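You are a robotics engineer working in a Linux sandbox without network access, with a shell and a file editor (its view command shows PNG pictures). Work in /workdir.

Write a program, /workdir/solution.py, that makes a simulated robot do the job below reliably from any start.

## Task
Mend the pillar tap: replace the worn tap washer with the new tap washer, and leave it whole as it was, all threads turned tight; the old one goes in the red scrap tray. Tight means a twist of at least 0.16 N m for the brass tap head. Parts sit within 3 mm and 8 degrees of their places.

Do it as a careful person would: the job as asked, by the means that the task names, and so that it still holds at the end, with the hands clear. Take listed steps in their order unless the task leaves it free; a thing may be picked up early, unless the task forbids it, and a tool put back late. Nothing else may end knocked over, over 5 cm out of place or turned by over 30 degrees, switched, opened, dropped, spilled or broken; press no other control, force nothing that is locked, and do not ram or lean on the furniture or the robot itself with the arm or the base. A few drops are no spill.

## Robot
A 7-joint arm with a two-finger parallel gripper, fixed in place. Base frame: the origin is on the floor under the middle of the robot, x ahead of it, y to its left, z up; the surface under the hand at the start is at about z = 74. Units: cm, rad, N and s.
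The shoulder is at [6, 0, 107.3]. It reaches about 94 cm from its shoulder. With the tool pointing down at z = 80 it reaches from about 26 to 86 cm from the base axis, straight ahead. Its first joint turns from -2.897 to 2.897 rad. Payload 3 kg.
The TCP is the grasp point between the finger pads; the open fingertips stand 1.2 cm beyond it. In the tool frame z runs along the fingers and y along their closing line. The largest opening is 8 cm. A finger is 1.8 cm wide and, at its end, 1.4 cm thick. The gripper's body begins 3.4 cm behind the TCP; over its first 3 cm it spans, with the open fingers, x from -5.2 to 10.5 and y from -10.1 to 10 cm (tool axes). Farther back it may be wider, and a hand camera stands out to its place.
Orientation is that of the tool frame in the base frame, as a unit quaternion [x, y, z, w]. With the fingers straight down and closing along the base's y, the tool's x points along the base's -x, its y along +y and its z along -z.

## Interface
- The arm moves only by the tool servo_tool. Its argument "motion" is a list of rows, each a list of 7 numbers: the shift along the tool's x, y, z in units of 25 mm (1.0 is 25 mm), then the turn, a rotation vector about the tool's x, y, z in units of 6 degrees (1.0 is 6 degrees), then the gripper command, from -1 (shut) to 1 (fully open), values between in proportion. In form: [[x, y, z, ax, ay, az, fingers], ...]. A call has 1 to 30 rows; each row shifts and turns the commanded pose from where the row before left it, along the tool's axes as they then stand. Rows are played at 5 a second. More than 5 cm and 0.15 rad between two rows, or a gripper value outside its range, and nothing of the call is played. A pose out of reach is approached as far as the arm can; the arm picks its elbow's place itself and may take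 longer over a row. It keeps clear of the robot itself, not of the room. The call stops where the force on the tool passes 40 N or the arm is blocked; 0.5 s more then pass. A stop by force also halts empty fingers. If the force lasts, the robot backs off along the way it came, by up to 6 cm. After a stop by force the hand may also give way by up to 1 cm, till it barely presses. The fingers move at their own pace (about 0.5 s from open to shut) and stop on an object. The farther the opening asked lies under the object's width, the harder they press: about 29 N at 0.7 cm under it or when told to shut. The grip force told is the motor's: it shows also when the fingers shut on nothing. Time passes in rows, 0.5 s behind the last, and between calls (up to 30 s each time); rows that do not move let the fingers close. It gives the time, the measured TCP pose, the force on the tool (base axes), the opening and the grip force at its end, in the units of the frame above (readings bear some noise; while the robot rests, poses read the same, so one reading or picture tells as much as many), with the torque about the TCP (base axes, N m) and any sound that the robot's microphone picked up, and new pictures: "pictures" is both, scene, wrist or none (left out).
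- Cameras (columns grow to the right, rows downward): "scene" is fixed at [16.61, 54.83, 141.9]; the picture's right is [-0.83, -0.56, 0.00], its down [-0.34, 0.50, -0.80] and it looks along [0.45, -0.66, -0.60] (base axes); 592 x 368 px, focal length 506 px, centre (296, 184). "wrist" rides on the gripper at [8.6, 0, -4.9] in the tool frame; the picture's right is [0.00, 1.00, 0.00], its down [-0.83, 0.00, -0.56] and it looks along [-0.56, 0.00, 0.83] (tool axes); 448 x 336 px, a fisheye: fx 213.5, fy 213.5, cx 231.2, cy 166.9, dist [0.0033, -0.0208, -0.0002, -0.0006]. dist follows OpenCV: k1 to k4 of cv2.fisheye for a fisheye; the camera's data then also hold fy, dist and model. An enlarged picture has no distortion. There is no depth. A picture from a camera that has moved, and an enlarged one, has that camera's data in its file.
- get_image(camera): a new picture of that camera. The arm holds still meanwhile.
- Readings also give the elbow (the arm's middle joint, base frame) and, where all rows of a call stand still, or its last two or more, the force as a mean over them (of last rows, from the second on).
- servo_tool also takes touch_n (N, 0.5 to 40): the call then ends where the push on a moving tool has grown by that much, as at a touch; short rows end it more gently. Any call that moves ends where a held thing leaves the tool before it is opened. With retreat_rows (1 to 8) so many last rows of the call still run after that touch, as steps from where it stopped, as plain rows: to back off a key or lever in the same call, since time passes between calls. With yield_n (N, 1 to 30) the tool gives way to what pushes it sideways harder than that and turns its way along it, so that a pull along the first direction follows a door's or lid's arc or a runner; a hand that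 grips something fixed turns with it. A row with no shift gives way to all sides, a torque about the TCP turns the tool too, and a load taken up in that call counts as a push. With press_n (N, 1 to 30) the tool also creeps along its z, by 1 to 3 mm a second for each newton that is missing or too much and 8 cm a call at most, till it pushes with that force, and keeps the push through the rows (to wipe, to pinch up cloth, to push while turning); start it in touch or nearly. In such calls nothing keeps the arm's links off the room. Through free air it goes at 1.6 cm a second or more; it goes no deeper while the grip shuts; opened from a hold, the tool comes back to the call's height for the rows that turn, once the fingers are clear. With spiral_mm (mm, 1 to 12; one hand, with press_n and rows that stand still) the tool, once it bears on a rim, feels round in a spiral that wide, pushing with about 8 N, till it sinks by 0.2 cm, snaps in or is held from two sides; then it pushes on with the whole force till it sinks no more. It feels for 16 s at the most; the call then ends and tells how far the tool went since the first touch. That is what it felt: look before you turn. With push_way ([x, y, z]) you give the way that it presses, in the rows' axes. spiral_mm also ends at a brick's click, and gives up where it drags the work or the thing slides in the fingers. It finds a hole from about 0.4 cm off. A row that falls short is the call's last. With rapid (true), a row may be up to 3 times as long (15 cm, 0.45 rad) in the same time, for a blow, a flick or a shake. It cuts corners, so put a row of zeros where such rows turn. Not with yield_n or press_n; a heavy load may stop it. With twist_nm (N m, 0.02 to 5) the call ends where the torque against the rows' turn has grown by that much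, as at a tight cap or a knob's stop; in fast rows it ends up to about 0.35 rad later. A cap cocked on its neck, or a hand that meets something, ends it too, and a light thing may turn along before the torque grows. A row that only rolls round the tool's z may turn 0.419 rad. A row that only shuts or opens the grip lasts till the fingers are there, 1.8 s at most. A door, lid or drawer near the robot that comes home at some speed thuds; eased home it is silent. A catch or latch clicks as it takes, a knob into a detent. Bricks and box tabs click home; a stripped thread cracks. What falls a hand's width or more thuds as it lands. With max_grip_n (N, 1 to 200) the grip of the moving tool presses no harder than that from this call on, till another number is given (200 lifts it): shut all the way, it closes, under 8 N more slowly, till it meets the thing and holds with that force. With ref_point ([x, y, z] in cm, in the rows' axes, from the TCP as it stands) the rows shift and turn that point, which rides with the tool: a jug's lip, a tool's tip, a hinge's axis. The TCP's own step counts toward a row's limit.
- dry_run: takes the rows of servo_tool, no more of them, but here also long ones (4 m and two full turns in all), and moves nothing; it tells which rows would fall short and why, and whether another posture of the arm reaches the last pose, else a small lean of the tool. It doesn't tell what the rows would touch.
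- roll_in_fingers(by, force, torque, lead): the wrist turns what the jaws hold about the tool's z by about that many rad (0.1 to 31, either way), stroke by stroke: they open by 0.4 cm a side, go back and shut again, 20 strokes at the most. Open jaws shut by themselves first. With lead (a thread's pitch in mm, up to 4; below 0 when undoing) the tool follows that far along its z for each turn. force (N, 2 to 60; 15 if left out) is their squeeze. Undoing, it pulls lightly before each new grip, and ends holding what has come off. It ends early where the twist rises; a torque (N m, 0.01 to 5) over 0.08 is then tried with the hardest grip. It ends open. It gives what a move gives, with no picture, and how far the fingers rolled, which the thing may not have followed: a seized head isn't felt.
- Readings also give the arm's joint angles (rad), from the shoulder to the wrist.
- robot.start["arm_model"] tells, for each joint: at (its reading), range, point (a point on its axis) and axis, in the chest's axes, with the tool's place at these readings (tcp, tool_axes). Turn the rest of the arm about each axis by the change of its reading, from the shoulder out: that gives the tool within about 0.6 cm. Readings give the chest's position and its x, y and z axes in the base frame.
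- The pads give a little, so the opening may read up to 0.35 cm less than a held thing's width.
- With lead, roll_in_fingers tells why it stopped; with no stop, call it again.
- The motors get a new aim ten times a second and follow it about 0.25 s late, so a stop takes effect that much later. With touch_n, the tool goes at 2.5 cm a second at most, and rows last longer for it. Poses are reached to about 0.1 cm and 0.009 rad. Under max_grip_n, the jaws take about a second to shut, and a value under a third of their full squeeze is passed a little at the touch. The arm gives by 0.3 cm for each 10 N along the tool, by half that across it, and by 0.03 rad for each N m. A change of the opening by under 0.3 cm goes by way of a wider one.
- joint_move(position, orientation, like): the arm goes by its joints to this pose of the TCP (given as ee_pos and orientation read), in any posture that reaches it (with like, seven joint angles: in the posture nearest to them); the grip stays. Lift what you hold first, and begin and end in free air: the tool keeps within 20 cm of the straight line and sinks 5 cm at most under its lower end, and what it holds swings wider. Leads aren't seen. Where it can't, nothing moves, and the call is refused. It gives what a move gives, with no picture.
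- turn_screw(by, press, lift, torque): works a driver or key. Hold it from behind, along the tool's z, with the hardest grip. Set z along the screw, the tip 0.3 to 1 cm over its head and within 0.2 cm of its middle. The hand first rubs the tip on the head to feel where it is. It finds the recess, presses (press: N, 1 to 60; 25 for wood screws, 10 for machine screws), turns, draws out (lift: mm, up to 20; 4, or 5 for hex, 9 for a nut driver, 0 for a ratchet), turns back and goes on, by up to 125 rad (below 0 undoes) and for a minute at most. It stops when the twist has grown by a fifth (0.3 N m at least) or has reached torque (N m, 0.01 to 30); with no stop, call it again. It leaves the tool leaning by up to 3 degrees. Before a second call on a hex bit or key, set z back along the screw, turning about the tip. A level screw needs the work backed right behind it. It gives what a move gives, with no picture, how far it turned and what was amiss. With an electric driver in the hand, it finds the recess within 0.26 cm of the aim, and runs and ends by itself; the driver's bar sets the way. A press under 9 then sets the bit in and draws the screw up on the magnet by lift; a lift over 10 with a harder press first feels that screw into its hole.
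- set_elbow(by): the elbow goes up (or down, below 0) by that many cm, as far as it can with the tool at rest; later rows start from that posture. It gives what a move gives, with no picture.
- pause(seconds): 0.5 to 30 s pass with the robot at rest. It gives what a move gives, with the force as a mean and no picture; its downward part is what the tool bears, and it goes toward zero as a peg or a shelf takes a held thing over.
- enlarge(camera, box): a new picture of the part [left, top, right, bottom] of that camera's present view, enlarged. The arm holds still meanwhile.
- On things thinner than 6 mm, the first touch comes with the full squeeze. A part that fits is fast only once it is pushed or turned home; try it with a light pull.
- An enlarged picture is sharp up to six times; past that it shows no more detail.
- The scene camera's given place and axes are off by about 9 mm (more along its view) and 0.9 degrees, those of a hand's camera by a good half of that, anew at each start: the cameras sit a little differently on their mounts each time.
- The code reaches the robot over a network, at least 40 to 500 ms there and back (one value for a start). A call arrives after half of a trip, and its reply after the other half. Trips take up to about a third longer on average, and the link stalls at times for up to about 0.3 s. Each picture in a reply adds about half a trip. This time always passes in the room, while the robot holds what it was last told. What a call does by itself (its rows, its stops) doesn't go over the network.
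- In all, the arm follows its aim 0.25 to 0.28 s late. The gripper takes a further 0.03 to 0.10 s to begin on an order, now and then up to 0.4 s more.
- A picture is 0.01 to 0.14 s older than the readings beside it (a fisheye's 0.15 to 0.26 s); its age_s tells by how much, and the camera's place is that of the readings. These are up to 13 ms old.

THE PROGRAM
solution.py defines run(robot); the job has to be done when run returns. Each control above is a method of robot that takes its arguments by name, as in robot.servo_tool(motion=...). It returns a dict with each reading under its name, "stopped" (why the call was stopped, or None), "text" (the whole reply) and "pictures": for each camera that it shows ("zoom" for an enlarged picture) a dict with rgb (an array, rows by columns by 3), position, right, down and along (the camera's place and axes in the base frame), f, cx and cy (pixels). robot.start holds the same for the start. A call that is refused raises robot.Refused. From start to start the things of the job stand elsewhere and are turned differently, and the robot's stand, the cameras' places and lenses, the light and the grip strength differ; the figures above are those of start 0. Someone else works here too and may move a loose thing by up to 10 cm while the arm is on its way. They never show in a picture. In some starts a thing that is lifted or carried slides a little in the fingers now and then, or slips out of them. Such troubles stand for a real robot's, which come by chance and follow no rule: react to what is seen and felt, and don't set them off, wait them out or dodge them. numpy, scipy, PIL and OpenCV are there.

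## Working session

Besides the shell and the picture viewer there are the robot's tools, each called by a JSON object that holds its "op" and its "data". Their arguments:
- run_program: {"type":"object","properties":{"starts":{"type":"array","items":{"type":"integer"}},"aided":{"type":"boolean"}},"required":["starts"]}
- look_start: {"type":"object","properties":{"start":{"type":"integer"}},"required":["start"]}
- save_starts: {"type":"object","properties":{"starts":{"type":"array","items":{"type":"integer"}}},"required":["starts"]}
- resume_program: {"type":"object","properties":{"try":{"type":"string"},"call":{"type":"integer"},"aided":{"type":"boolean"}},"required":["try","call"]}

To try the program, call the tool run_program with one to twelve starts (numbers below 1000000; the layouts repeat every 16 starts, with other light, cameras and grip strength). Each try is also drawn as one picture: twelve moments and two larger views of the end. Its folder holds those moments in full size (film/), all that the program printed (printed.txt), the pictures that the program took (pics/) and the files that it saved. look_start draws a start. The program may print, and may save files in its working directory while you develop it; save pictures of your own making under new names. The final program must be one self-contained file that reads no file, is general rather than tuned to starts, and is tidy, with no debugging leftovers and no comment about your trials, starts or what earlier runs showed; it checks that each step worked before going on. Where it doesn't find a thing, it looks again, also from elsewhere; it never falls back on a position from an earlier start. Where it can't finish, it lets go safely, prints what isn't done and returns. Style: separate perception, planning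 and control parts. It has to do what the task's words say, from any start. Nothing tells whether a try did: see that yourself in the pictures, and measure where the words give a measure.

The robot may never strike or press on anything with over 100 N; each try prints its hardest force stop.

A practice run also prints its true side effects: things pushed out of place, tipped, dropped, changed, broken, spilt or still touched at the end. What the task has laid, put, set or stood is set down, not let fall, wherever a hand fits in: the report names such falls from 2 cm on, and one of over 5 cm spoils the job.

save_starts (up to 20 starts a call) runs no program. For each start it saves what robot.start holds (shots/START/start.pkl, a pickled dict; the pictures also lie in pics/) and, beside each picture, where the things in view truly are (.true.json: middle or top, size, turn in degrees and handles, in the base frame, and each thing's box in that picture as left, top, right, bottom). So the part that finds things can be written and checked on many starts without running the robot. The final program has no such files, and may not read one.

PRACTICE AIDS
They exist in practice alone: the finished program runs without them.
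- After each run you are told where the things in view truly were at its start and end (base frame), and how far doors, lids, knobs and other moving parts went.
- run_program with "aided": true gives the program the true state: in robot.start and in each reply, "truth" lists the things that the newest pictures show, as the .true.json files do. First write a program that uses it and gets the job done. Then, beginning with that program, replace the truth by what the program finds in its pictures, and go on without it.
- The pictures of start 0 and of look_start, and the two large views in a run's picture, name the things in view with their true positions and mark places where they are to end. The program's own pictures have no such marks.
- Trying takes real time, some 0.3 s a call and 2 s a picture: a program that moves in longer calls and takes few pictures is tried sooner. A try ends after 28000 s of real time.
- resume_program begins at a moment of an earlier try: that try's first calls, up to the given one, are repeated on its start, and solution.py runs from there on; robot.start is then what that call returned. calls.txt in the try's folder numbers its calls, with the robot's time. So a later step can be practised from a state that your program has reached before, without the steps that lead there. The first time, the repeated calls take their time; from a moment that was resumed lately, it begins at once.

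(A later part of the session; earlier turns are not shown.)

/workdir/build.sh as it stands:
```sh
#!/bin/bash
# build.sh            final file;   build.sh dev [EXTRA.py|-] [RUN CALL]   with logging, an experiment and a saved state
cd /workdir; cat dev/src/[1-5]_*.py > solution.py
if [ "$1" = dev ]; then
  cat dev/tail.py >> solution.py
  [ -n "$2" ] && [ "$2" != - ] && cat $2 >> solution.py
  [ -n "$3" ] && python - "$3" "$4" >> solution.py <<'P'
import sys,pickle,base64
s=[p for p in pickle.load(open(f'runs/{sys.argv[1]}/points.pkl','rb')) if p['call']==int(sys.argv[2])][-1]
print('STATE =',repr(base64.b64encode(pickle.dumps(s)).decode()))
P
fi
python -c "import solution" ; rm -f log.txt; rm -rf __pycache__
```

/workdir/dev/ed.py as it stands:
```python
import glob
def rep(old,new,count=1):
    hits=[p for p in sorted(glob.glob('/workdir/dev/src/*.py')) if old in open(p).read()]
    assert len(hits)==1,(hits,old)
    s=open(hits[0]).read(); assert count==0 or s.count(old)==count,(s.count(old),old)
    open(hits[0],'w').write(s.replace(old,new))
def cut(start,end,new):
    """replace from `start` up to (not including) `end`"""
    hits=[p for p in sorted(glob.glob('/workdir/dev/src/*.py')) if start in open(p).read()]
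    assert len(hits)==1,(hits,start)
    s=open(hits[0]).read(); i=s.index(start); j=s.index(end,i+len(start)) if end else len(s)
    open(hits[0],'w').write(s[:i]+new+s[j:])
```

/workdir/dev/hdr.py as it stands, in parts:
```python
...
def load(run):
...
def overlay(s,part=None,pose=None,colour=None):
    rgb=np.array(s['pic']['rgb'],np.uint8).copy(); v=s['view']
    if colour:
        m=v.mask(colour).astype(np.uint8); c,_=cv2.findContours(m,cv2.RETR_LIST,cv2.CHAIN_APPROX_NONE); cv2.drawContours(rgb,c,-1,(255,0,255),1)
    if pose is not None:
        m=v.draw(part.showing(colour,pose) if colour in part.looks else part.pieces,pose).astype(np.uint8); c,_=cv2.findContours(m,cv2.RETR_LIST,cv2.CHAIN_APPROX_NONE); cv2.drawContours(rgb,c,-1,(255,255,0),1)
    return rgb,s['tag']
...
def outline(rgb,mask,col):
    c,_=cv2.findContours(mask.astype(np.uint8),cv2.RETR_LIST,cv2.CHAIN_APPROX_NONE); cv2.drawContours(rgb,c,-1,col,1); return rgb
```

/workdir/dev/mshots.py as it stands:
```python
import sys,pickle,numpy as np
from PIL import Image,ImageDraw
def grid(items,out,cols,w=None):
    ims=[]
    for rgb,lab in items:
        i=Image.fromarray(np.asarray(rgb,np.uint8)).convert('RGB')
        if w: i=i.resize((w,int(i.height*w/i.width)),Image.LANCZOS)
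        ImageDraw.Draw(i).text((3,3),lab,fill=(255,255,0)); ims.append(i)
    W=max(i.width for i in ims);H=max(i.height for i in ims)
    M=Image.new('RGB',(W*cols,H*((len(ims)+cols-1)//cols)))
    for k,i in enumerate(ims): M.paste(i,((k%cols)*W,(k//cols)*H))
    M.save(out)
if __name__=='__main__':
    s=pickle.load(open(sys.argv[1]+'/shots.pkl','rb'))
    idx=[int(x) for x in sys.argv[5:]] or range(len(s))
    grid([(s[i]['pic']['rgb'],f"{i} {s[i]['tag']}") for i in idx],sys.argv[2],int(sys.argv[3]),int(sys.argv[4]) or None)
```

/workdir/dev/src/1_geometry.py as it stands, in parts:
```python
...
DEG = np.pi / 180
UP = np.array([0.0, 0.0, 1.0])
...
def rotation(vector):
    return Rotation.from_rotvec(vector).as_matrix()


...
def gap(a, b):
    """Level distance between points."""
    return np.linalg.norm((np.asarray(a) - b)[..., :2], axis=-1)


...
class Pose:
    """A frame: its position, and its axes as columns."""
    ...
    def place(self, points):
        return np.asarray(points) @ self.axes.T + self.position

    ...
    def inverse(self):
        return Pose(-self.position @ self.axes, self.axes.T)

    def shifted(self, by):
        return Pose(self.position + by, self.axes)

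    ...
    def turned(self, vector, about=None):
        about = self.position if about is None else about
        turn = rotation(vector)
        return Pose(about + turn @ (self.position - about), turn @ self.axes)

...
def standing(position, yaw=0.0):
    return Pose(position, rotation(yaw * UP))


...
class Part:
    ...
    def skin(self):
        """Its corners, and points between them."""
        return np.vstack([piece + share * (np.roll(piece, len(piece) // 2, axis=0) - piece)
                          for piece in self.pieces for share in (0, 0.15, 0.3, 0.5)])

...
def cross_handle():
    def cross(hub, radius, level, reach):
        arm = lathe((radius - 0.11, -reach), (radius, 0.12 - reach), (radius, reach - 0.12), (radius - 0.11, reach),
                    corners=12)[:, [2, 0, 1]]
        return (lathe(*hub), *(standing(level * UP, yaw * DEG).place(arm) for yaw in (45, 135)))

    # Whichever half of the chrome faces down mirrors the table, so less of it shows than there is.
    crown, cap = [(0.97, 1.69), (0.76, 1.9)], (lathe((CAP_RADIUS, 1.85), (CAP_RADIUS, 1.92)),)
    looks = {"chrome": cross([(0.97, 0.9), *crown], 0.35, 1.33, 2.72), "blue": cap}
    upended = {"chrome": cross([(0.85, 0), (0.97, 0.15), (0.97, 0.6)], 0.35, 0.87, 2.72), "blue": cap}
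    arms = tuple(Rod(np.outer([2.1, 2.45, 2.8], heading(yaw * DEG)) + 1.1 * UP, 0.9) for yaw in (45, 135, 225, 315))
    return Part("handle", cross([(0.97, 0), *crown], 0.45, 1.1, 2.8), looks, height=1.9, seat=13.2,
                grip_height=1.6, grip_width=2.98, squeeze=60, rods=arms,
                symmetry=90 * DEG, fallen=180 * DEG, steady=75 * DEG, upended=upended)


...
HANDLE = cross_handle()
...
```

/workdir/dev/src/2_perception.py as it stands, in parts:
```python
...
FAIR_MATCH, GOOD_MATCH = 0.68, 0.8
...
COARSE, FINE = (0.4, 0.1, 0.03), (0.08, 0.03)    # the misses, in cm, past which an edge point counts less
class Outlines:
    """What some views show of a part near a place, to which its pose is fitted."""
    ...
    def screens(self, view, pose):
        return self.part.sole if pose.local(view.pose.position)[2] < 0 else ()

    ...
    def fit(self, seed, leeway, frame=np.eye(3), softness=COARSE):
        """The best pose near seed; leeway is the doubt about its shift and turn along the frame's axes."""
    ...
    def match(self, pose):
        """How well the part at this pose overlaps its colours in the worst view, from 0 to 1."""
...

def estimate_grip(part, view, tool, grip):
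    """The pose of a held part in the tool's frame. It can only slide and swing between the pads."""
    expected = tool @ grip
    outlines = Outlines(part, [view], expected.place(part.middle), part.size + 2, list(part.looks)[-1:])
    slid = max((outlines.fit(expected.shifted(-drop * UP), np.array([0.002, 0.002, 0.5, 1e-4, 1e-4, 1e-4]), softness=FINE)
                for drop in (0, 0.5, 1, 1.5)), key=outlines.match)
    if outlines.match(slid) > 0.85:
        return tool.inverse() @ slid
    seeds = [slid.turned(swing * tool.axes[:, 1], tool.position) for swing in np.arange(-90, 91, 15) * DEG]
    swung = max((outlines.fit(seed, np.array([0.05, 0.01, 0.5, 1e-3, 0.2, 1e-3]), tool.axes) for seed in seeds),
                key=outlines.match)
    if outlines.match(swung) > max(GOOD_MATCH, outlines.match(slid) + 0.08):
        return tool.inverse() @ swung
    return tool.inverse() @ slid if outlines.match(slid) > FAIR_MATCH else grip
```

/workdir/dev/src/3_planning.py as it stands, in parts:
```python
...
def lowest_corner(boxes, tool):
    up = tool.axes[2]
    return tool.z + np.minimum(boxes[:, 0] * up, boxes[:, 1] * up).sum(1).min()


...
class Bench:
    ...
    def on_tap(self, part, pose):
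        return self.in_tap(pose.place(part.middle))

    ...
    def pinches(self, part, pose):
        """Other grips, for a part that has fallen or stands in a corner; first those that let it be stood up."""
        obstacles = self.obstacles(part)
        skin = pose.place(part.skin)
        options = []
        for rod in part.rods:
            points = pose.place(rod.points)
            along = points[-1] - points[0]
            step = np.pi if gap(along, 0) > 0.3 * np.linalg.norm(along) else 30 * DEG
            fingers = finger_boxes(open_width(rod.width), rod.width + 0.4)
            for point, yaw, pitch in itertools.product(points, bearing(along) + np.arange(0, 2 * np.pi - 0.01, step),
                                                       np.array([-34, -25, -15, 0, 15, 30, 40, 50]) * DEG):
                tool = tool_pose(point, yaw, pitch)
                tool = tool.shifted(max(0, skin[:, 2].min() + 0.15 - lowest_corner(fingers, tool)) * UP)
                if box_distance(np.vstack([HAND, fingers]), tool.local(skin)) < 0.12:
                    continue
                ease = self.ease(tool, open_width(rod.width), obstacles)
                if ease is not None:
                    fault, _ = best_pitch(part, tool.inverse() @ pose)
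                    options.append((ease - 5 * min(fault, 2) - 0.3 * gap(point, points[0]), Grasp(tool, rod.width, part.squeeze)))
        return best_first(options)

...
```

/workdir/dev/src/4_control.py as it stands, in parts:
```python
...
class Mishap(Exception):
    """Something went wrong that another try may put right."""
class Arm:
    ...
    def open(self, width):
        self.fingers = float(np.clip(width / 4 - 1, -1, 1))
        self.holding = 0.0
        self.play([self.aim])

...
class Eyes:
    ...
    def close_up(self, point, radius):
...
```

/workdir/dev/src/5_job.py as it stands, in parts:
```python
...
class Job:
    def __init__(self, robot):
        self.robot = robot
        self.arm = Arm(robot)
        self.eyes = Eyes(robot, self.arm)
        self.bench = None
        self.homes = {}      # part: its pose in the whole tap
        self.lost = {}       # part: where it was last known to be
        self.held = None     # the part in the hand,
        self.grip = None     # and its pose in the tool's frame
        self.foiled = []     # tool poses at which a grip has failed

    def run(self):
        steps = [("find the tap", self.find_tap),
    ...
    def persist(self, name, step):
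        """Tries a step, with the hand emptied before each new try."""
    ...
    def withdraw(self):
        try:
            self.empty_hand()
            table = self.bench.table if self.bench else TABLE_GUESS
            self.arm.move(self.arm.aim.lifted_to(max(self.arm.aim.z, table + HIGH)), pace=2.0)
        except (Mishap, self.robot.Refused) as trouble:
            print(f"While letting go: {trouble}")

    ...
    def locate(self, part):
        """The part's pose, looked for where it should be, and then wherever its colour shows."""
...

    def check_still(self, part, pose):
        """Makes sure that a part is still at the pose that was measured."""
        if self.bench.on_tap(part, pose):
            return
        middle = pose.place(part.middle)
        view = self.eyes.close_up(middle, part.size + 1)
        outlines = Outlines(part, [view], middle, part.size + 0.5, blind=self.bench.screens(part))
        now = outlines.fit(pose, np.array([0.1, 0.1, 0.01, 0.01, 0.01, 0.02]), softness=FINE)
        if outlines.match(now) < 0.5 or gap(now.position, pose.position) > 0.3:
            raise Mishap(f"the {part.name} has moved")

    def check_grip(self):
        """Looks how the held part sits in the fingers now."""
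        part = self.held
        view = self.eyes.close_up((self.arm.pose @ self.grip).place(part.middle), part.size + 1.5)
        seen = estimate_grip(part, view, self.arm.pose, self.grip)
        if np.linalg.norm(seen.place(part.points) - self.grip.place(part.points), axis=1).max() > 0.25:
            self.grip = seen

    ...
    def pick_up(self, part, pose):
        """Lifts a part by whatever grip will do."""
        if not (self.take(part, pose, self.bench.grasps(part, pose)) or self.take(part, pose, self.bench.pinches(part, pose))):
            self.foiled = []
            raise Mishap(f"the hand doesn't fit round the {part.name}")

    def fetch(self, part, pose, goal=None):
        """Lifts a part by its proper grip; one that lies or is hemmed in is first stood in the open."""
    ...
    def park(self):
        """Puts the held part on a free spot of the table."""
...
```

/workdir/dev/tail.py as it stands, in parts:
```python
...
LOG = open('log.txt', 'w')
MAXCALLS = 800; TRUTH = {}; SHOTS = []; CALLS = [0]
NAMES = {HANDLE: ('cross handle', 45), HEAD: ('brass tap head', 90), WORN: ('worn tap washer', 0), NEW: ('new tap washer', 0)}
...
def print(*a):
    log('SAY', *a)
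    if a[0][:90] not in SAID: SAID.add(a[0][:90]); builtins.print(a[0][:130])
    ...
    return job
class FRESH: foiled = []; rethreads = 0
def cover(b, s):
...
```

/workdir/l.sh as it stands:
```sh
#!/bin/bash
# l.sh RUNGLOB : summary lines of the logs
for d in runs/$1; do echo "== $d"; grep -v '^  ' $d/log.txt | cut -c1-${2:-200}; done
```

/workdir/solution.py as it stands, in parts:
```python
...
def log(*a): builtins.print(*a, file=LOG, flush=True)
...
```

View /workdir/tmp/o.png

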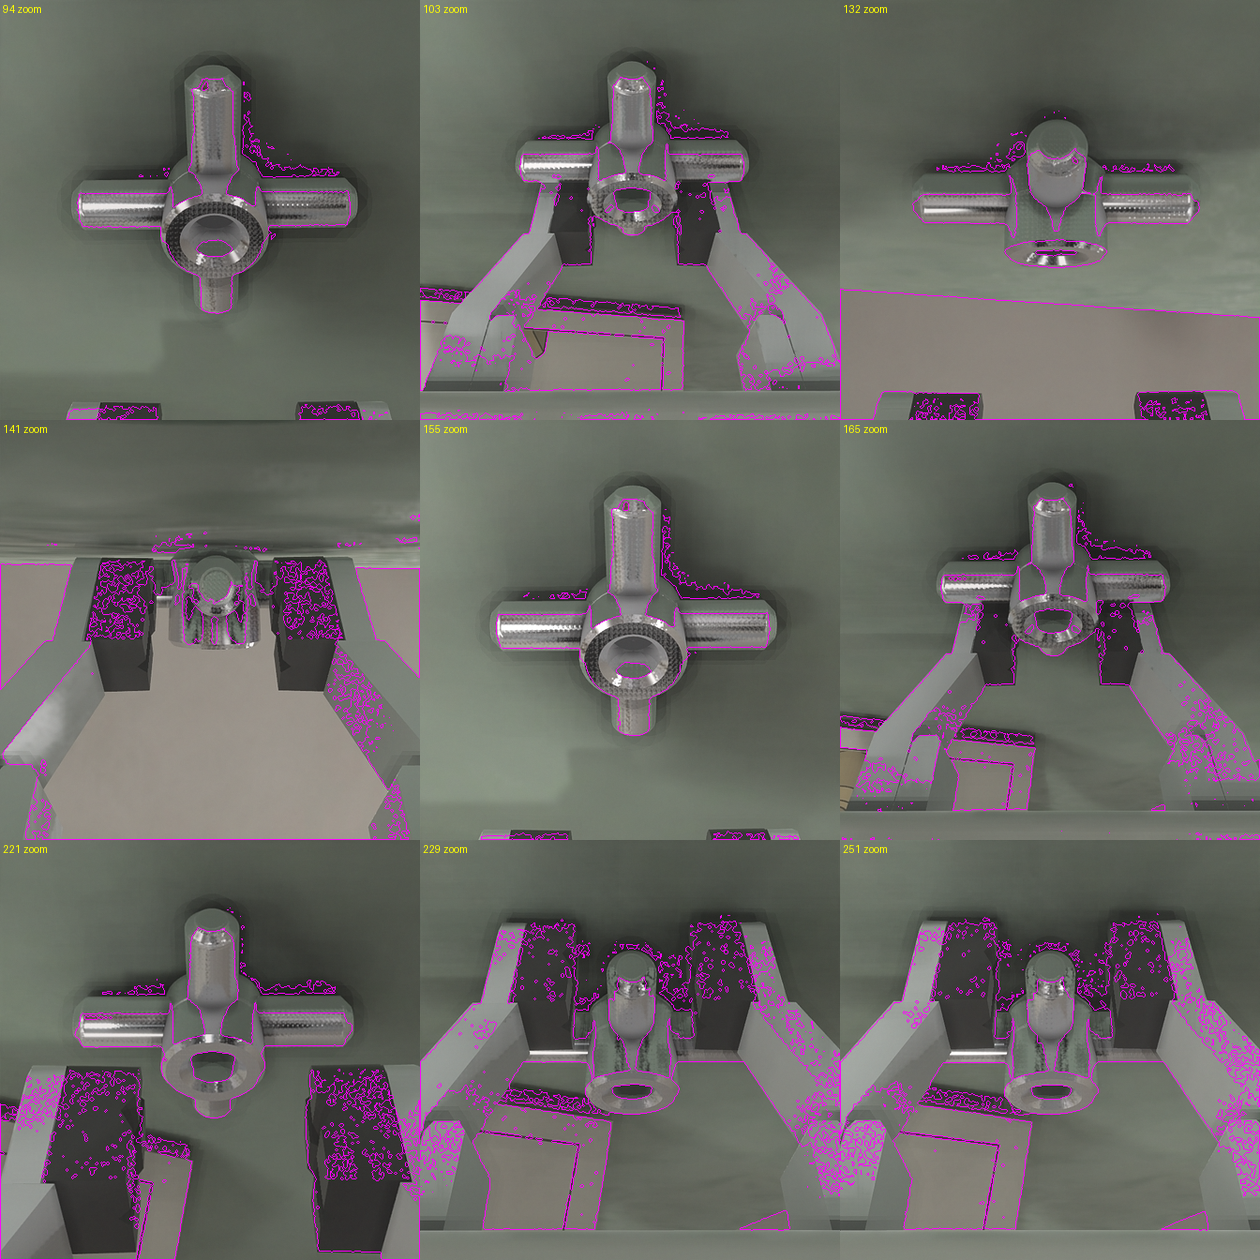

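```bash
cd /workdir && cat > tmp/e.py <<'E'
import sys; sys.path.insert(0,'dev')
from ed import *
rep("fallen=180 * DEG, steady=75 * DEG","fallen=180 * DEG, steady=80 * DEG")
rep("""        if outlines.match(now) < 0.5 or gap(now.position, pose.position) > 0.3:
""","""        least = 0.2 if part is HANDLE and pose.tilt > np.pi / 2 else 0.5    # bare chrome mirrors the fingers
        if outlines.match(now) < least or gap(now.position, pose.position) > 0.3:
""")
rep("""        skin = pose.place(part.skin)
        options = []
""","""        skin = pose.place(part.skin)
        ground = max(self.table, skin[:, 2].min())
        options = []
""")
rep("max(0, skin[:, 2].min() + 0.15 - lowest_corner(fingers, tool))","max(0, ground + 0.15 - lowest_corner(fingers, tool))")
E
python tmp/e.py; grep STEP runs/020*/log.txt
cat > dev/x_flip.py <<'E'
def EXPERIMENT(job):
    part = HANDLE
    def over():
        pose = job.locate(part)
        if pose.tilt < 1:
            job.pick_up(part, pose @ Pose([0, 0, 2.0], rotation([np.pi, 0, 0]))); job.park(); log('TURNED OVER')
    def step():
        job.fetch(part, job.locate(part), job.homes.get(part))
        log('FETCHED'); job.park(); job.locate(part)
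    SKIP.clear()
    for _ in range(2):
        job.persist('over', over); job.persist('fetch', step)
    job.withdraw()
MAXCALLS = 480
E
```

```text
STEP put the new washer in POINT call=282 t=377.5
STEP screw the head in tight POINT call=325 t=428.7
STEP push the handle on POINT call=430 t=579.7
STEP see that the worn washer is still in the tray POINT call=472 t=631.6
STEP see that the worn washer is still in the tray POINT call=481 t=643.1
```

```bash
cd /workdir && grep STEP runs/01[89]*/log.txt runs/021_start[2356]/log.txt | head -40; grep -c slipped runs/021*/log.txt; sed -i 's/^MAXCALLS = 480/MAXCALLS = 520/' dev/x_flip.py
```

```text
runs/018_start0/log.txt:STEP put the worn washer in the scrap tray POINT call=187 t=230.9
runs/018_start0/log.txt:STEP put the worn washer in the scrap tray POINT call=271 t=359.0
runs/018_start0/log.txt:STEP put the worn washer in the scrap tray POINT call=313 t=432.3
runs/018_start0/log.txt:STEP put the worn washer in the scrap tray POINT call=355 t=504.9
runs/018_start0/log.txt:STEP put the worn washer in the scrap tray POINT call=397 t=577.4
runs/018_start0/log.txt:STEP put the worn washer in the scrap tray POINT call=439 t=650.7
runs/018_start0/log.txt:STEP put the worn washer in the scrap tray POINT call=481 t=723.9
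runs/018_start0/log.txt:STEP put the worn washer in the scrap tray POINT call=523 t=796.9
runs/018_start0/log.txt:STEP put the worn washer in the scrap tray POINT call=565 t=870.4
runs/019_start0/log.txt:STEP put the worn washer in the scrap tray POINT call=271 t=358.5
runs/019_start0/log.txt:STEP put the new washer in POINT call=282 t=377.4
runs/019_start0/log.txt:STEP put the new washer in POINT call=472 t=719.2
runs/019_start0/log.txt:STEP put the new washer in POINT call=618 t=990.5
runs/019_start0/log.txt:    STEP[0] = name; return _persist(job, name, step)
runs/021_start2/log.txt:STEP take the handle off POINT call=57 t=55.2
runs/021_start2/log.txt:STEP take the head out POINT call=97 t=106.1
runs/021_start2/log.txt:STEP put the worn washer in the scrap tray POINT call=188 t=242.8
runs/021_start2/log.txt:STEP put the new washer in POINT call=227 t=291.5
runs/021_start2/log.txt:STEP screw the head in tight POINT call=267 t=341.2
runs/021_start2/log.txt:STEP push the handle on POINT call=368 t=488.1
runs/021_start2/log.txt:STEP see that the worn washer is still in the tray POINT call=405 t=537.9
runs/021_start2/log.txt:STEP see that the worn washer is still in the tray POINT call=414 t=551.4
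runs/021_start3/log.txt:STEP take the handle off POINT call=49 t=46.1
runs/021_start3/log.txt:STEP take the head out POINT call=89 t=95.2
runs/021_start3/log.txt:STEP put the worn washer in the scrap tray POINT call=179 t=227.3
runs/021_start3/log.txt:STEP put the new washer in POINT call=220 t=278.7
runs/021_start3/log.txt:STEP screw the head in tight POINT call=259 t=326.3
runs/021_start3/log.txt:STEP screw the head in tight POINT call=289 t=359.7
runs/021_start3/log.txt:STEP push the handle on POINT call=402 t=517.6
runs/021_start3/log.txt:STEP see that the worn washer is still in the tray POINT call=444 t=569.7
runs/021_start3/log.txt:STEP see that the worn washer is still in the tray POINT call=453 t=580.8
runs/021_start5/log.txt:STEP take the handle off POINT call=57 t=54.2
runs/021_start5/log.txt:STEP take the head out POINT call=94 t=101.0
runs/021_start5/log.txt:STEP put the worn washer in the scrap tray POINT call=175 t=223.2
runs/021_start5/log.txt:STEP put the new washer in POINT call=213 t=273.0
runs/021_start5/log.txt:STEP screw the head in tight POINT call=254 t=323.6
runs/021_start5/log.txt:STEP push the handle on POINT call=362 t=474.2
runs/021_start5/log.txt:STEP see that the worn washer is still in the tray POINT call=403 t=525.6
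runs/021_start5/log.txt:STEP see that the worn washer is still in the tray POINT call=412 t=537.0
runs/021_start6/log.txt:STEP take the handle off POINT call=45 t=43.3
runs/021_start1/log.txt:1
runs/021_start2/log.txt:0
runs/021_start3/log.txt:0
runs/021_start4/log.txt:1
runs/021_start5/log.txt:0
runs/021_start6/log.txt:0
runs/021_start7/log.txt:0
runs/021_start8/log.txt:1
```

```bash
cd /workdir && bash build.sh dev dev/x_flip.py 021_start2 97
```

```text
(no output)
```

{"op": "resume_program", "data": {"try": "021_start2", "call": 97, "aided": true}}

```text
start 2: the program ran to its end; ended at 520 s after 312 calls; force stops 0; side effects: none; picture: runs/024_start2/film.png
truly, at the start (base frame, cm): new tap washer middle [33.6, 54.4, 75.7], turned -133.0 degrees; brass tap head middle [51.5, 50.1, 85.1], turned -45.0 degrees; cross handle middle [51.5, 50.1, 88.2], turned -45.0 degrees; scrap tray top [57.6, 33.7, 74.4], turned -53.0 degrees
truly, at the end (base frame, cm): new tap washer middle [33.6, 54.4, 75.7], turned -133.0 degrees; brass tap head middle [51.5, 50.1, 85.1], turned -45.0 degrees; cross handle middle [39.3, 39.5, 75.0], turned -60.0 degrees; scrap tray top [57.6, 33.7, 74.4], turned -53.0 degrees; red scrap tray middle [57.6, 33.7, 74.9], turned -53.0 degrees
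While trying to over: the handle has moved
```

```bash
cd /workdir && bash l.sh '024*'; grep -n still runs/024_start2/log.txt | awk '{printf $3" "}'
```

```text
== runs/024_start2
STEP over POINT call=97 t=105.4
ESTt handle at call 104 [39.56 39.9  74.01] err=[ 0.07 -0.1  -0.04] tilt=0.9/0 dyaw=-0.4 match=0.92 0.3s
PINCH handle at [-1.73  1.73  0.28] angles [ 15.65 -25.     0.  ] then [ 0.97 77.5 ]
SAY While trying to over: the handle has moved
STEP over POINT call=110 t=120.6
ESTt handle at call 118 [39.57 39.91 73.99] err=[ 0.08 -0.08 -0.06] tilt=0.9/0 dyaw=-0.5 match=0.93 0.3s
PINCH handle at [-1.73  1.73  0.28] angles [ 15.54 -25.     0.  ] then [ 0.97 77.5 ]
SAY While trying to over: the handle has moved
STEP over POINT call=124 t=138.1
ESTt handle at call 132 [39.6  39.88 73.98] err=[ 0.11 -0.11 -0.07] tilt=1.2/0 dyaw=-0.6 match=0.93 0.4s
PINCH handle at [-1.73  1.73  0.28] angles [ 15.43 -25.     0.  ] then [ 0.97 77.5 ]
SAY While trying to over: the handle has moved
STEP over POINT call=138 t=156.1
ESTt handle at call 146 [39.6  39.88 74.  ] err=[ 0.11 -0.1  -0.05] tilt=0.9/0 dyaw=-0.5 match=0.94 0.3s
PINCH handle at [-1.73  1.73  0.28] angles [ 15.54 -25.     0.  ] then [ 0.97 77.5 ]
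SAY While trying to over: the handle has moved
STEP over POINT call=152 t=174.0
ESTt handle at call 160 [39.59 39.88 74.  ] err=[ 0.1  -0.11 -0.05] tilt=0.9/0 dyaw=-0.5 match=0.92 0.4s
PINCH handle at [-1.73  1.73  0.28] angles [ 15.52 -25.     0.  ] then [ 0.97 77.5 ]
SAY While trying to over: the handle has moved
STEP over POINT call=166 t=192.0
ESTt handle at call 174 [39.54 39.9  73.99] err=[ 0.06 -0.09 -0.06] tilt=1.0/0 dyaw=-0.3 match=0.92 0.3s
PINCH handle at [-1.73  1.73  0.28] angles [ 15.72 -25.     0.  ] then [ 0.97 77.5 ]
SAY While trying to over: the handle has moved
STEP over POINT call=180 t=210.4
ESTt handle at call 188 [39.59 39.89 73.99] err=[ 0.1  -0.09 -0.06] tilt=0.9/0 dyaw=-0.5 match=0.93 0.4s
PINCH handle at [-1.73  1.73  0.28] angles [ 15.52 -25.    -0.  ] then [ 0.97 77.5 ]
SAY While trying to over: the handle has moved
STEP over POINT call=194 t=228.7
ESTt handle at call 202 [39.59 39.89 74.02] err=[ 0.09 -0.1  -0.03] tilt=0.8/0 dyaw=-0.5 match=0.92 0.3s
PINCH handle at [-1.73  1.73  0.28] angles [ 15.51 -25.     0.  ] then [ 0.97 77.5 ]
SAY While trying to over: the handle has moved
STEP fetch POINT call=208 t=246.8
ESTt handle at call 216 [39.58 39.88 74.03] err=[ 0.08 -0.11 -0.02] tilt=0.9/0 dyaw=-0.5 match=0.92 0.3s
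FETCHED
GRIP handle at call 235 shift=[-0.55 -0.01  0.39] swing=[-0.    4.01  0.  ] new err=[ 0.26  0.46 -0.34] tilt=4.0/0 dyaw=0.4 old err=[-0.02 -0.01  0.05] tilt=0.0/0 dyaw=0.4 match=0.96 0.9s
ESTt handle at call 251 [39.39 39.46 73.99] err=[ 0.1  -0.03 -0.06] tilt=0.9/0 dyaw=-0.4 match=0.95 0.5s
STEP over POINT call=251 t=294.6
ESTt handle at call 257 [39.36 39.44 74.02] err=[ 0.07 -0.05 -0.03] tilt=0.9/0 dyaw=-0.4 match=0.92 0.4s
PINCH handle at [1.48 1.48 0.25] angles [119.56 -34.     0.  ] then [ 0.89 75.  ]
SAY While trying to over: the handle has moved
STEP over POINT call=263 t=310.2
ESTt handle at call 271 [39.35 39.46 74.02] err=[ 0.06 -0.04 -0.03] tilt=1.0/0 dyaw=-0.3 match=0.93 0.5s
PINCH handle at [1.48 1.48 0.25] angles [119.72 -34.     0.  ] then [ 0.89 75.  ]
SAY While trying to over: the handle has moved
STEP over POINT call=277 t=332.1
ESTt handle at call 285 [39.36 39.43 74.  ] err=[ 0.07 -0.05 -0.05] tilt=1.1/0 dyaw=-0.5 match=0.92 0.4s
PINCH handle at [1.48 1.48 0.25] angles [119.49 -34.     0.  ] then [ 0.89 75.  ]
SAY While trying to over: the handle has moved
STEP over POINT call=291 t=353.4
ESTt handle at call 299 [39.35 39.42 74.06] err=[ 0.06 -0.06  0.01] tilt=1.6/0 dyaw=-0.6 match=0.91 0.4s
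PINCH handle at [1.48 1.48 0.25] angles [119.41 -34.     0.  ] then [ 0.89 75.  ]
SAY While trying to over: the handle has moved
STEP over POINT call=305 t=375.1
ESTt handle at call 313 [39.37 39.45 74.  ] err=[ 0.09 -0.04 -0.05] tilt=1.1/0 dyaw=-0.2 match=0.92 0.5s
PINCH handle at [1.48 1.48 0.25] angles [119.79 -34.     0.  ] then [ 0.89 75.  ]
SAY While trying to over: the handle has moved
STEP over POINT call=319 t=396.8
ESTt handle at call 327 [39.37 39.44 73.97] err=[ 0.08 -0.05 -0.08] tilt=1.1/0 dyaw=-0.4 match=0.94 0.5s
PINCH handle at [1.48 1.48 0.25] angles [119.58 -34.     0.  ] then [ 0.89 75.  ]
SAY While trying to over: the handle has moved
STEP over POINT call=333 t=418.7
ESTt handle at call 341 [39.38 39.44 74.  ] err=[ 0.09 -0.04 -0.05] tilt=1.1/0 dyaw=-0.4 match=0.93 0.4s
PINCH handle at [1.48 1.48 0.25] angles [119.59 -34.     0.  ] then [ 0.89 75.  ]
SAY While trying to over: the handle has moved
STEP over POINT call=347 t=440.3
ESTt handle at call 355 [39.37 39.44 74.02] err=[ 0.08 -0.04 -0.03] tilt=1.2/0 dyaw=-0.4 match=0.94 0.4s
PINCH handle at [1.48 1.48 0.25] angles [119.64 -34.     0.  ] then [ 0.89 75.  ]
SAY While trying to over: the handle has moved
STEP fetch POINT call=361 t=461.6
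ESTt handle at call 369 [39.34 39.44 74.02] err=[ 0.06 -0.05 -0.03] tilt=1.2/0 dyaw=-0.4 match=0.92 0.4s
FETCHED
GRIP handle at call 392 shift=[-0.7  -0.02  0.45] swing=[-0.01  4.01  0.  ] new err=[ 0.34  0.65 -0.4 ] tilt=4.4/0 dyaw=-0.5 old err=[-0.02  0.06  0.05] tilt=0.4/0 dyaw=-0.5 match=0.96 1.3s
ESTt handle at call 408 [39.35 39.48 74.01] err=[ 0.06 -0.02 -0.04] tilt=0.9/0 dyaw=-0.1 match=0.93 0.7s
STEP fetch POINT call=408 t=516.2
0.74 0.73 0.74 0.74 0.74 0.73 0.74 0.73 0.92 0.85 0.72 0.71 0.72 0.71 0.68 0.71 0.72 0.69 0.94 0.85 
```

View /workdir/runs/024_start2/film.png

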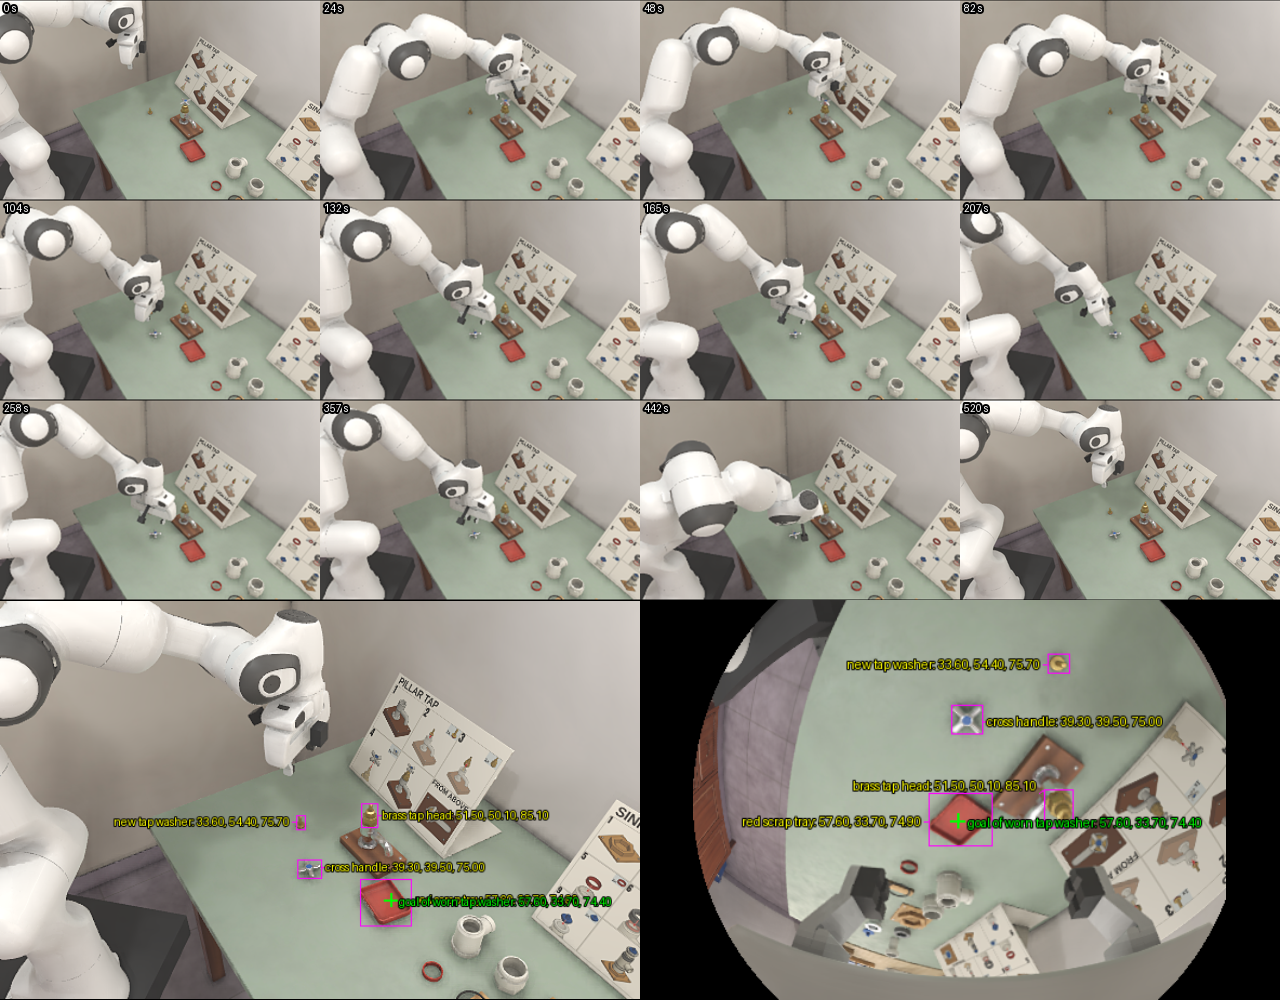

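```bash
cd /workdir && cat > tmp/a.py <<'E'
exec(open('/workdir/dev/hdr.py').read())
S,P=load('024_start2')
items=[]
for s in S:
    if s['call'] in (235,392): 
        t=s['K'].get('cross handle')
        pose=standing(np.array(t['centre'])-HANDLE.middle,(t['yaw']+45)*DEG)
        items.append(overlay(s,HANDLE,pose,'blue')); items.append((s['pic']['rgb'],'raw'))
        o=Outlines(HANDLE,[s['view']],pose.place(HANDLE.middle),5,['blue']); print(o.match(pose), s['w'])
        outline(items[-2][0],s['view'].hand,(0,255,0))
grid(items,'tmp/o.png',2,600)
E
python tmp/a.py
```

```text
0.7850799289520426 3.0
0.7263279445727483 3.01
```

View /workdir/tmp/o.png

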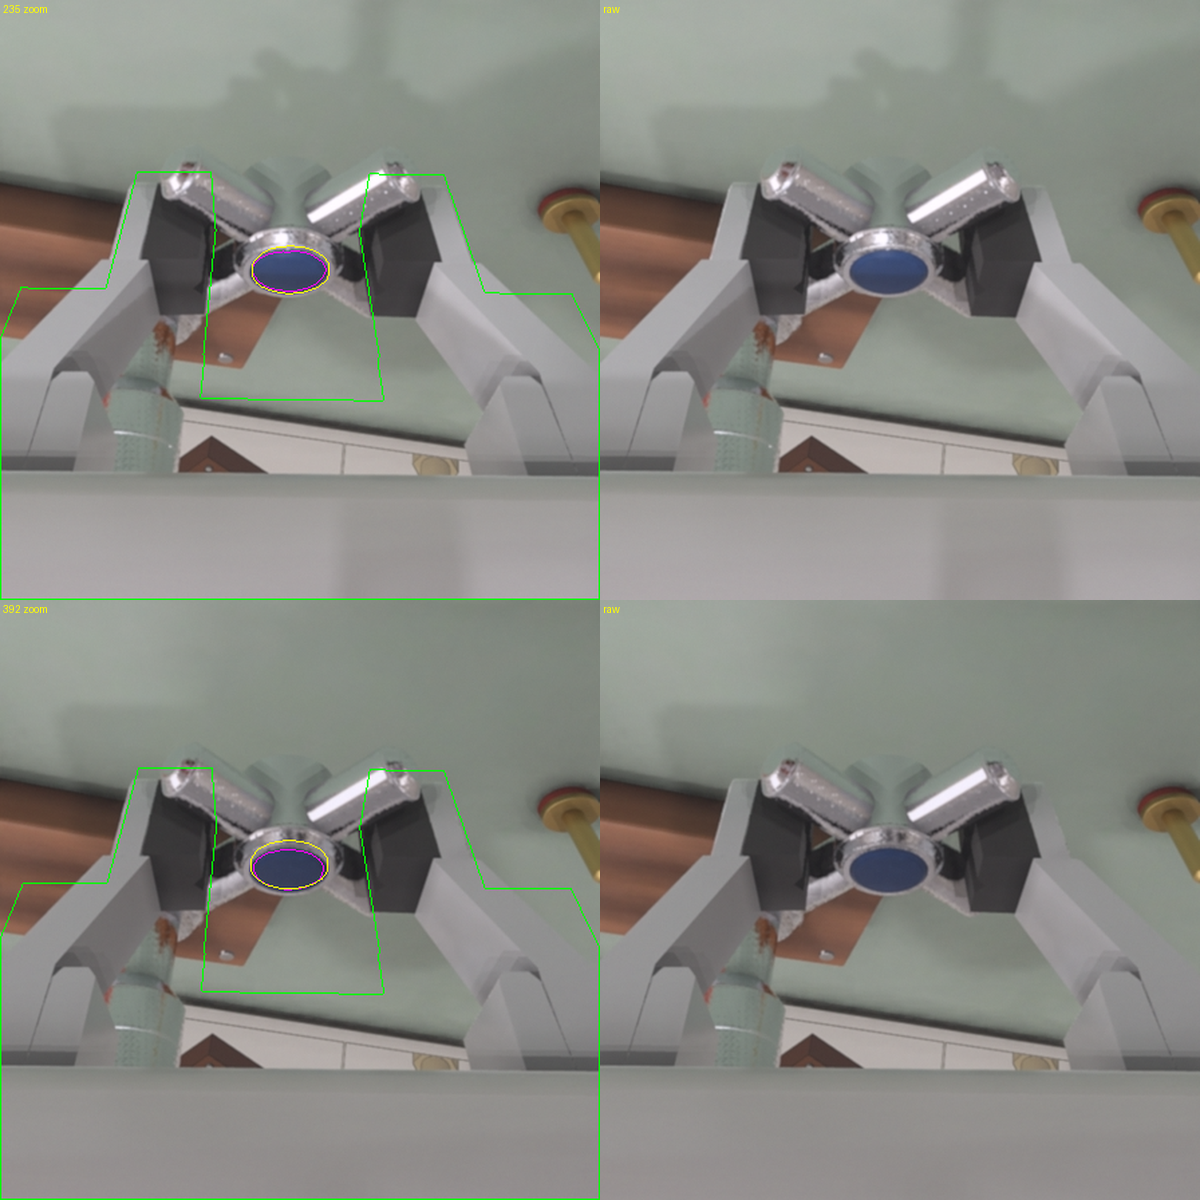

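```bash
cd /workdir && cat > tmp/e.py <<'E'
import sys; sys.path.insert(0,'dev')
from ed import *
cut("def estimate_grip(", None, '''def estimate_grip(part, view, tool, grip):
    """The pose of a held part in the tool's frame. It can only slide and swing between the pads."""
    expected = tool @ grip
    colour = list(part.looks)[-1]
    outlines = Outlines(part, [view], expected.place(part.middle), part.size + 2, [colour])
    sliding, swinging = np.array([[0.002, 0.002, 0.5, 1e-4, 1e-4, 1e-4], [0.05, 0.01, 0.5, 1e-3, 0.2, 1e-3]])
    slid = max((outlines.fit(expected.shifted(-drop * UP), sliding, softness=FINE) for drop in (0, 0.5, 1, 1.5)),
               key=outlines.match)
    if outlines.match(slid) < 0.85 and colour != "blue":      # the cap is too small to show a swing
        seeds = [slid.turned(swing * tool.axes[:, 1], tool.position) for swing in np.arange(-90, 91, 15) * DEG]
        swung = max((outlines.fit(seed, swinging, tool.axes) for seed in seeds), key=outlines.match)
        if outlines.match(swung) > max(GOOD_MATCH, outlines.match(slid) + 0.08):
            return tool.inverse() @ swung
    return tool.inverse() @ slid if outlines.match(slid) > FAIR_MATCH else grip
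''')
cut("    def check_still(self, part, pose):","    def check_grip(self):",'''    def check_still(self, part, pose):
        """Makes sure that a part is still at the pose that was measured.

        One look from close by can mislead, so a pose that was doubted and has been measured again is believed.
        """
        middle = pose.place(part.middle)
        if self.bench.on_tap(part, pose) or any(np.linalg.norm(middle - place) < 0.2 for place in self.doubted):
            return
        view = self.eyes.close_up(middle, part.size + 1)
        outlines = Outlines(part, [view], middle, part.size + 0.5, blind=self.bench.screens(part))
        now = outlines.fit(pose, np.array([0.1, 0.1, 0.01, 0.01, 0.01, 0.02]), softness=FINE)
        least = 0.2 if part is HANDLE and pose.tilt > np.pi / 2 else 0.5    # bare chrome mirrors the fingers
        if outlines.match(now) < least or gap(now.position, pose.position) > 0.3:
            self.doubted.append(middle)
            raise Mishap(f"the {part.name} has moved")

''')
rep("""        self.foiled = []     # tool poses at which a grip has failed
""","""        self.foiled = []     # tool poses at which a grip has failed
        self.doubted = []    # places from which a part has seemed to move
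""")
E
python tmp/e.py; sed -i 's/class FRESH: foiled = \[\]; /class FRESH: foiled = []; doubted = []; /' dev/tail.py
cat > dev/x_flip.py <<'E'
def EXPERIMENT(job):
    part = HANDLE
    def over():
        pose = job.locate(part)
        if pose.tilt < 1:
            fake = pose @ Pose([0, 0, 2.0], rotation([np.pi, 0, 0])); job.doubted.append(fake.place(part.middle))
            job.pick_up(part, fake); job.park(); log('TURNED OVER'); job.doubted.clear()
    def step():
        job.fetch(part, job.locate(part), job.homes.get(part))
        log('FETCHED'); job.park(); job.locate(part)
    SKIP.clear()
    for _ in range(2):
        job.persist('over', over); job.persist('fetch', step)
    job.withdraw()
MAXCALLS = 420
E
bash build.sh dev dev/x_flip.py 021_start2 97
```

```text
(no output)
```

{"op": "resume_program", "data": {"try": "021_start2", "call": 97, "aided": true}}

```text
start 2: the program ran to its end; ended at 396 s after 225 calls; force stops 0; side effects: none; picture: runs/025_start2/film.png
truly, at the start (base frame, cm): new tap washer middle [33.6, 54.4, 75.7], turned -133.0 degrees; brass tap head middle [51.5, 50.1, 85.1], turned -45.0 degrees; cross handle middle [51.5, 50.1, 88.2], turned -45.0 degrees; scrap tray top [57.6, 33.7, 74.4], turned -53.0 degrees
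truly, at the end (base frame, cm): new tap washer middle [33.6, 54.4, 75.7], turned -133.0 degrees; brass tap head middle [51.5, 50.1, 85.1], turned -45.0 degrees; cross handle middle [35.5, 40.0, 75.0], turned 19.0 degrees; scrap tray top [57.6, 33.7, 74.4], turned -53.0 degrees; red scrap tray middle [57.6, 33.7, 74.9], turned -53.0 degrees
```

```bash
cd /workdir && bash l.sh '025*'
```

```text
== runs/025_start2
STEP over POINT call=97 t=105.4
ESTt handle at call 104 [39.58 39.87 74.03] err=[ 0.09 -0.11 -0.02] tilt=1.2/0 dyaw=-0.6 match=0.93 0.5s
PINCH handle at [-1.73  1.73  0.28] angles [ 15.42 -25.     0.  ] then [ 0.97 77.5 ]
GRIP handle at call 120 shift=[-0.  0. -0.] swing=[ 0. -0.  0.] new err=[-0.03  0.1  -0.03] tilt=77.4/102 dyaw=32.6 old err=[-0.03  0.1  -0.03] tilt=77.4/102 dyaw=32.6 match=1.00 0.0s
TURNED OVER
STEP fetch POINT call=126 t=145.2
ESTs handle at call 136 [34.85 42.9  75.73] err=[ 0.04 -0.01 -0.12] tilt=179.1/180 dyaw=-0.5 match=0.86 2.1s
PINCH handle at [ 1.5  -1.48  0.08] angles [123.46 -34.     0.  ] then [ 0.88 75.  ]
GRIP handle at call 159 shift=[-0. -0.  0.] swing=[-0. -0.  0.] new err=[ 0.09 -0.05  0.25] tilt=70.9/70 dyaw=26.1 old err=[ 0.09 -0.05  0.25] tilt=70.9/70 dyaw=26.1 match=1.00 0.0s
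ESTs handle at call 176 [36.78 40.95 73.98] err=[ 0.1  -0.03 -0.07] tilt=1.6/0 dyaw=0.2 match=0.90 2.3s
FETCHED
GRIP handle at call 197 shift=[-0.   -0.    0.04] swing=[0. 0. 0.] new err=[-0.01  0.03 -0.06] tilt=0.2/0 dyaw=-0.2 old err=[-0.01  0.03 -0.02] tilt=0.2/0 dyaw=-0.2 match=0.76 0.2s
ESTt handle at call 211 [37.64 40.05 74.02] err=[ 0.05 -0.04 -0.03] tilt=1.2/0 dyaw=-0.3 match=0.93 0.5s
STEP over POINT call=211 t=251.7
ESTt handle at call 217 [37.65 40.04 73.99] err=[ 0.06 -0.05 -0.06] tilt=0.8/0 dyaw=-0.3 match=0.91 0.3s
PINCH handle at [1.48 1.48 0.25] angles [106.72 -34.     0.  ] then [ 0.89 75.  ]
GRIP handle at call 232 shift=[0. 0. 0.] swing=[ 0.  0. -0.] new err=[-0.12  0.12  0.23] tilt=71.0/109 dyaw=-26.6 old err=[-0.12  0.12  0.23] tilt=71.0/109 dyaw=-26.6 match=1.00 0.0s
TURNED OVER
STEP fetch POINT call=238 t=287.6
ESTs handle at call 248 [35.49 39.58 75.75] err=[ 0.08 -0.03 -0.1 ] tilt=179.0/180 dyaw=-0.5 match=0.87 2.1s
PINCH handle at [-1.47 -1.5   0.09] angles [138.47 -34.     0.  ] then [ 0.89 75.  ]
GRIP handle at call 269 shift=[ 0. -0. -0.] swing=[-0. -0.  0.] new err=[ 0.07 -0.01  0.27] tilt=71.0/70 dyaw=-27.3 old err=[ 0.07 -0.01  0.27] tilt=71.0/70 dyaw=-27.3 match=1.00 0.0s
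ESTs handle at call 285 [35.89 39.68 74.04] err=[ 0.1  -0.1  -0.01] tilt=1.6/0 dyaw=-0.3 match=0.90 2.6s
FETCHED
GRIP handle at call 307 shift=[-0.    0.    0.02] swing=[ 0.  0. -0.] new err=[-0.06 -0.03  0.02] tilt=0.1/1 dyaw=-0.2 old err=[-0.06 -0.03  0.04] tilt=0.1/1 dyaw=-0.2 match=0.79 0.4s
ESTt handle at call 321 [35.53 39.91 74.01] err=[ 0.05 -0.08 -0.04] tilt=1.2/0 dyaw=-0.1 match=0.91 0.4s
STEP fetch POINT call=321 t=392.6
```

```bash
cd /workdir; sed -i 's/^MAXCALLS = 800/MAXCALLS = 1100/' dev/tail.py; bash build.sh dev - 021_start1 160
```

```text
(no output)
```

{"op": "resume_program", "data": {"try": "021_start1", "call": 160, "aided": true}}

```text
start 1: the program ran to its end; ended at 936 s after 507 calls; force stops 0; side effects: none; picture: runs/026_start1/film.png
truly, at the start (base frame, cm): new tap washer middle [62.8, 23.5, 75.7], turned -51.0 degrees; brass tap head middle [66.8, 14.0, 85.1], turned -90.0 degrees; cross handle middle [66.8, 14.0, 88.2], turned -90.0 degrees; scrap tray top [61.9, -5.3, 74.4], turned -117.0 degrees
truly, at the end (base frame, cm): new tap washer middle [66.9, 14.0, 82.9], turned 36.0 degrees; brass tap head middle [78.2, 29.6, 75.4], turned 106.0 degrees; cross handle middle [50.7, 14.1, 75.0], turned -105.0 degrees; worn tap washer middle [61.8, -5.2, 76.1], turned -80.0 degrees; scrap tray top [61.9, -5.3, 74.4], turned -117.0 degrees; tap leaflet middle [86.8, 4.2, 87.3], turned -86.0 degrees; red scrap tray middle [61.9, -5.3, 74.9], turned -117.0 degrees; trap body middle [68.2, -19.5, 77.6], turned 0.0 degrees
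While trying to screw the head in tight: the part slipped out of the fingers
While trying to screw the head in tight: the hand doesn't fit round the tap head
Not done: screw the head in tight; push the handle on; see that the worn washer is still in the tray
```

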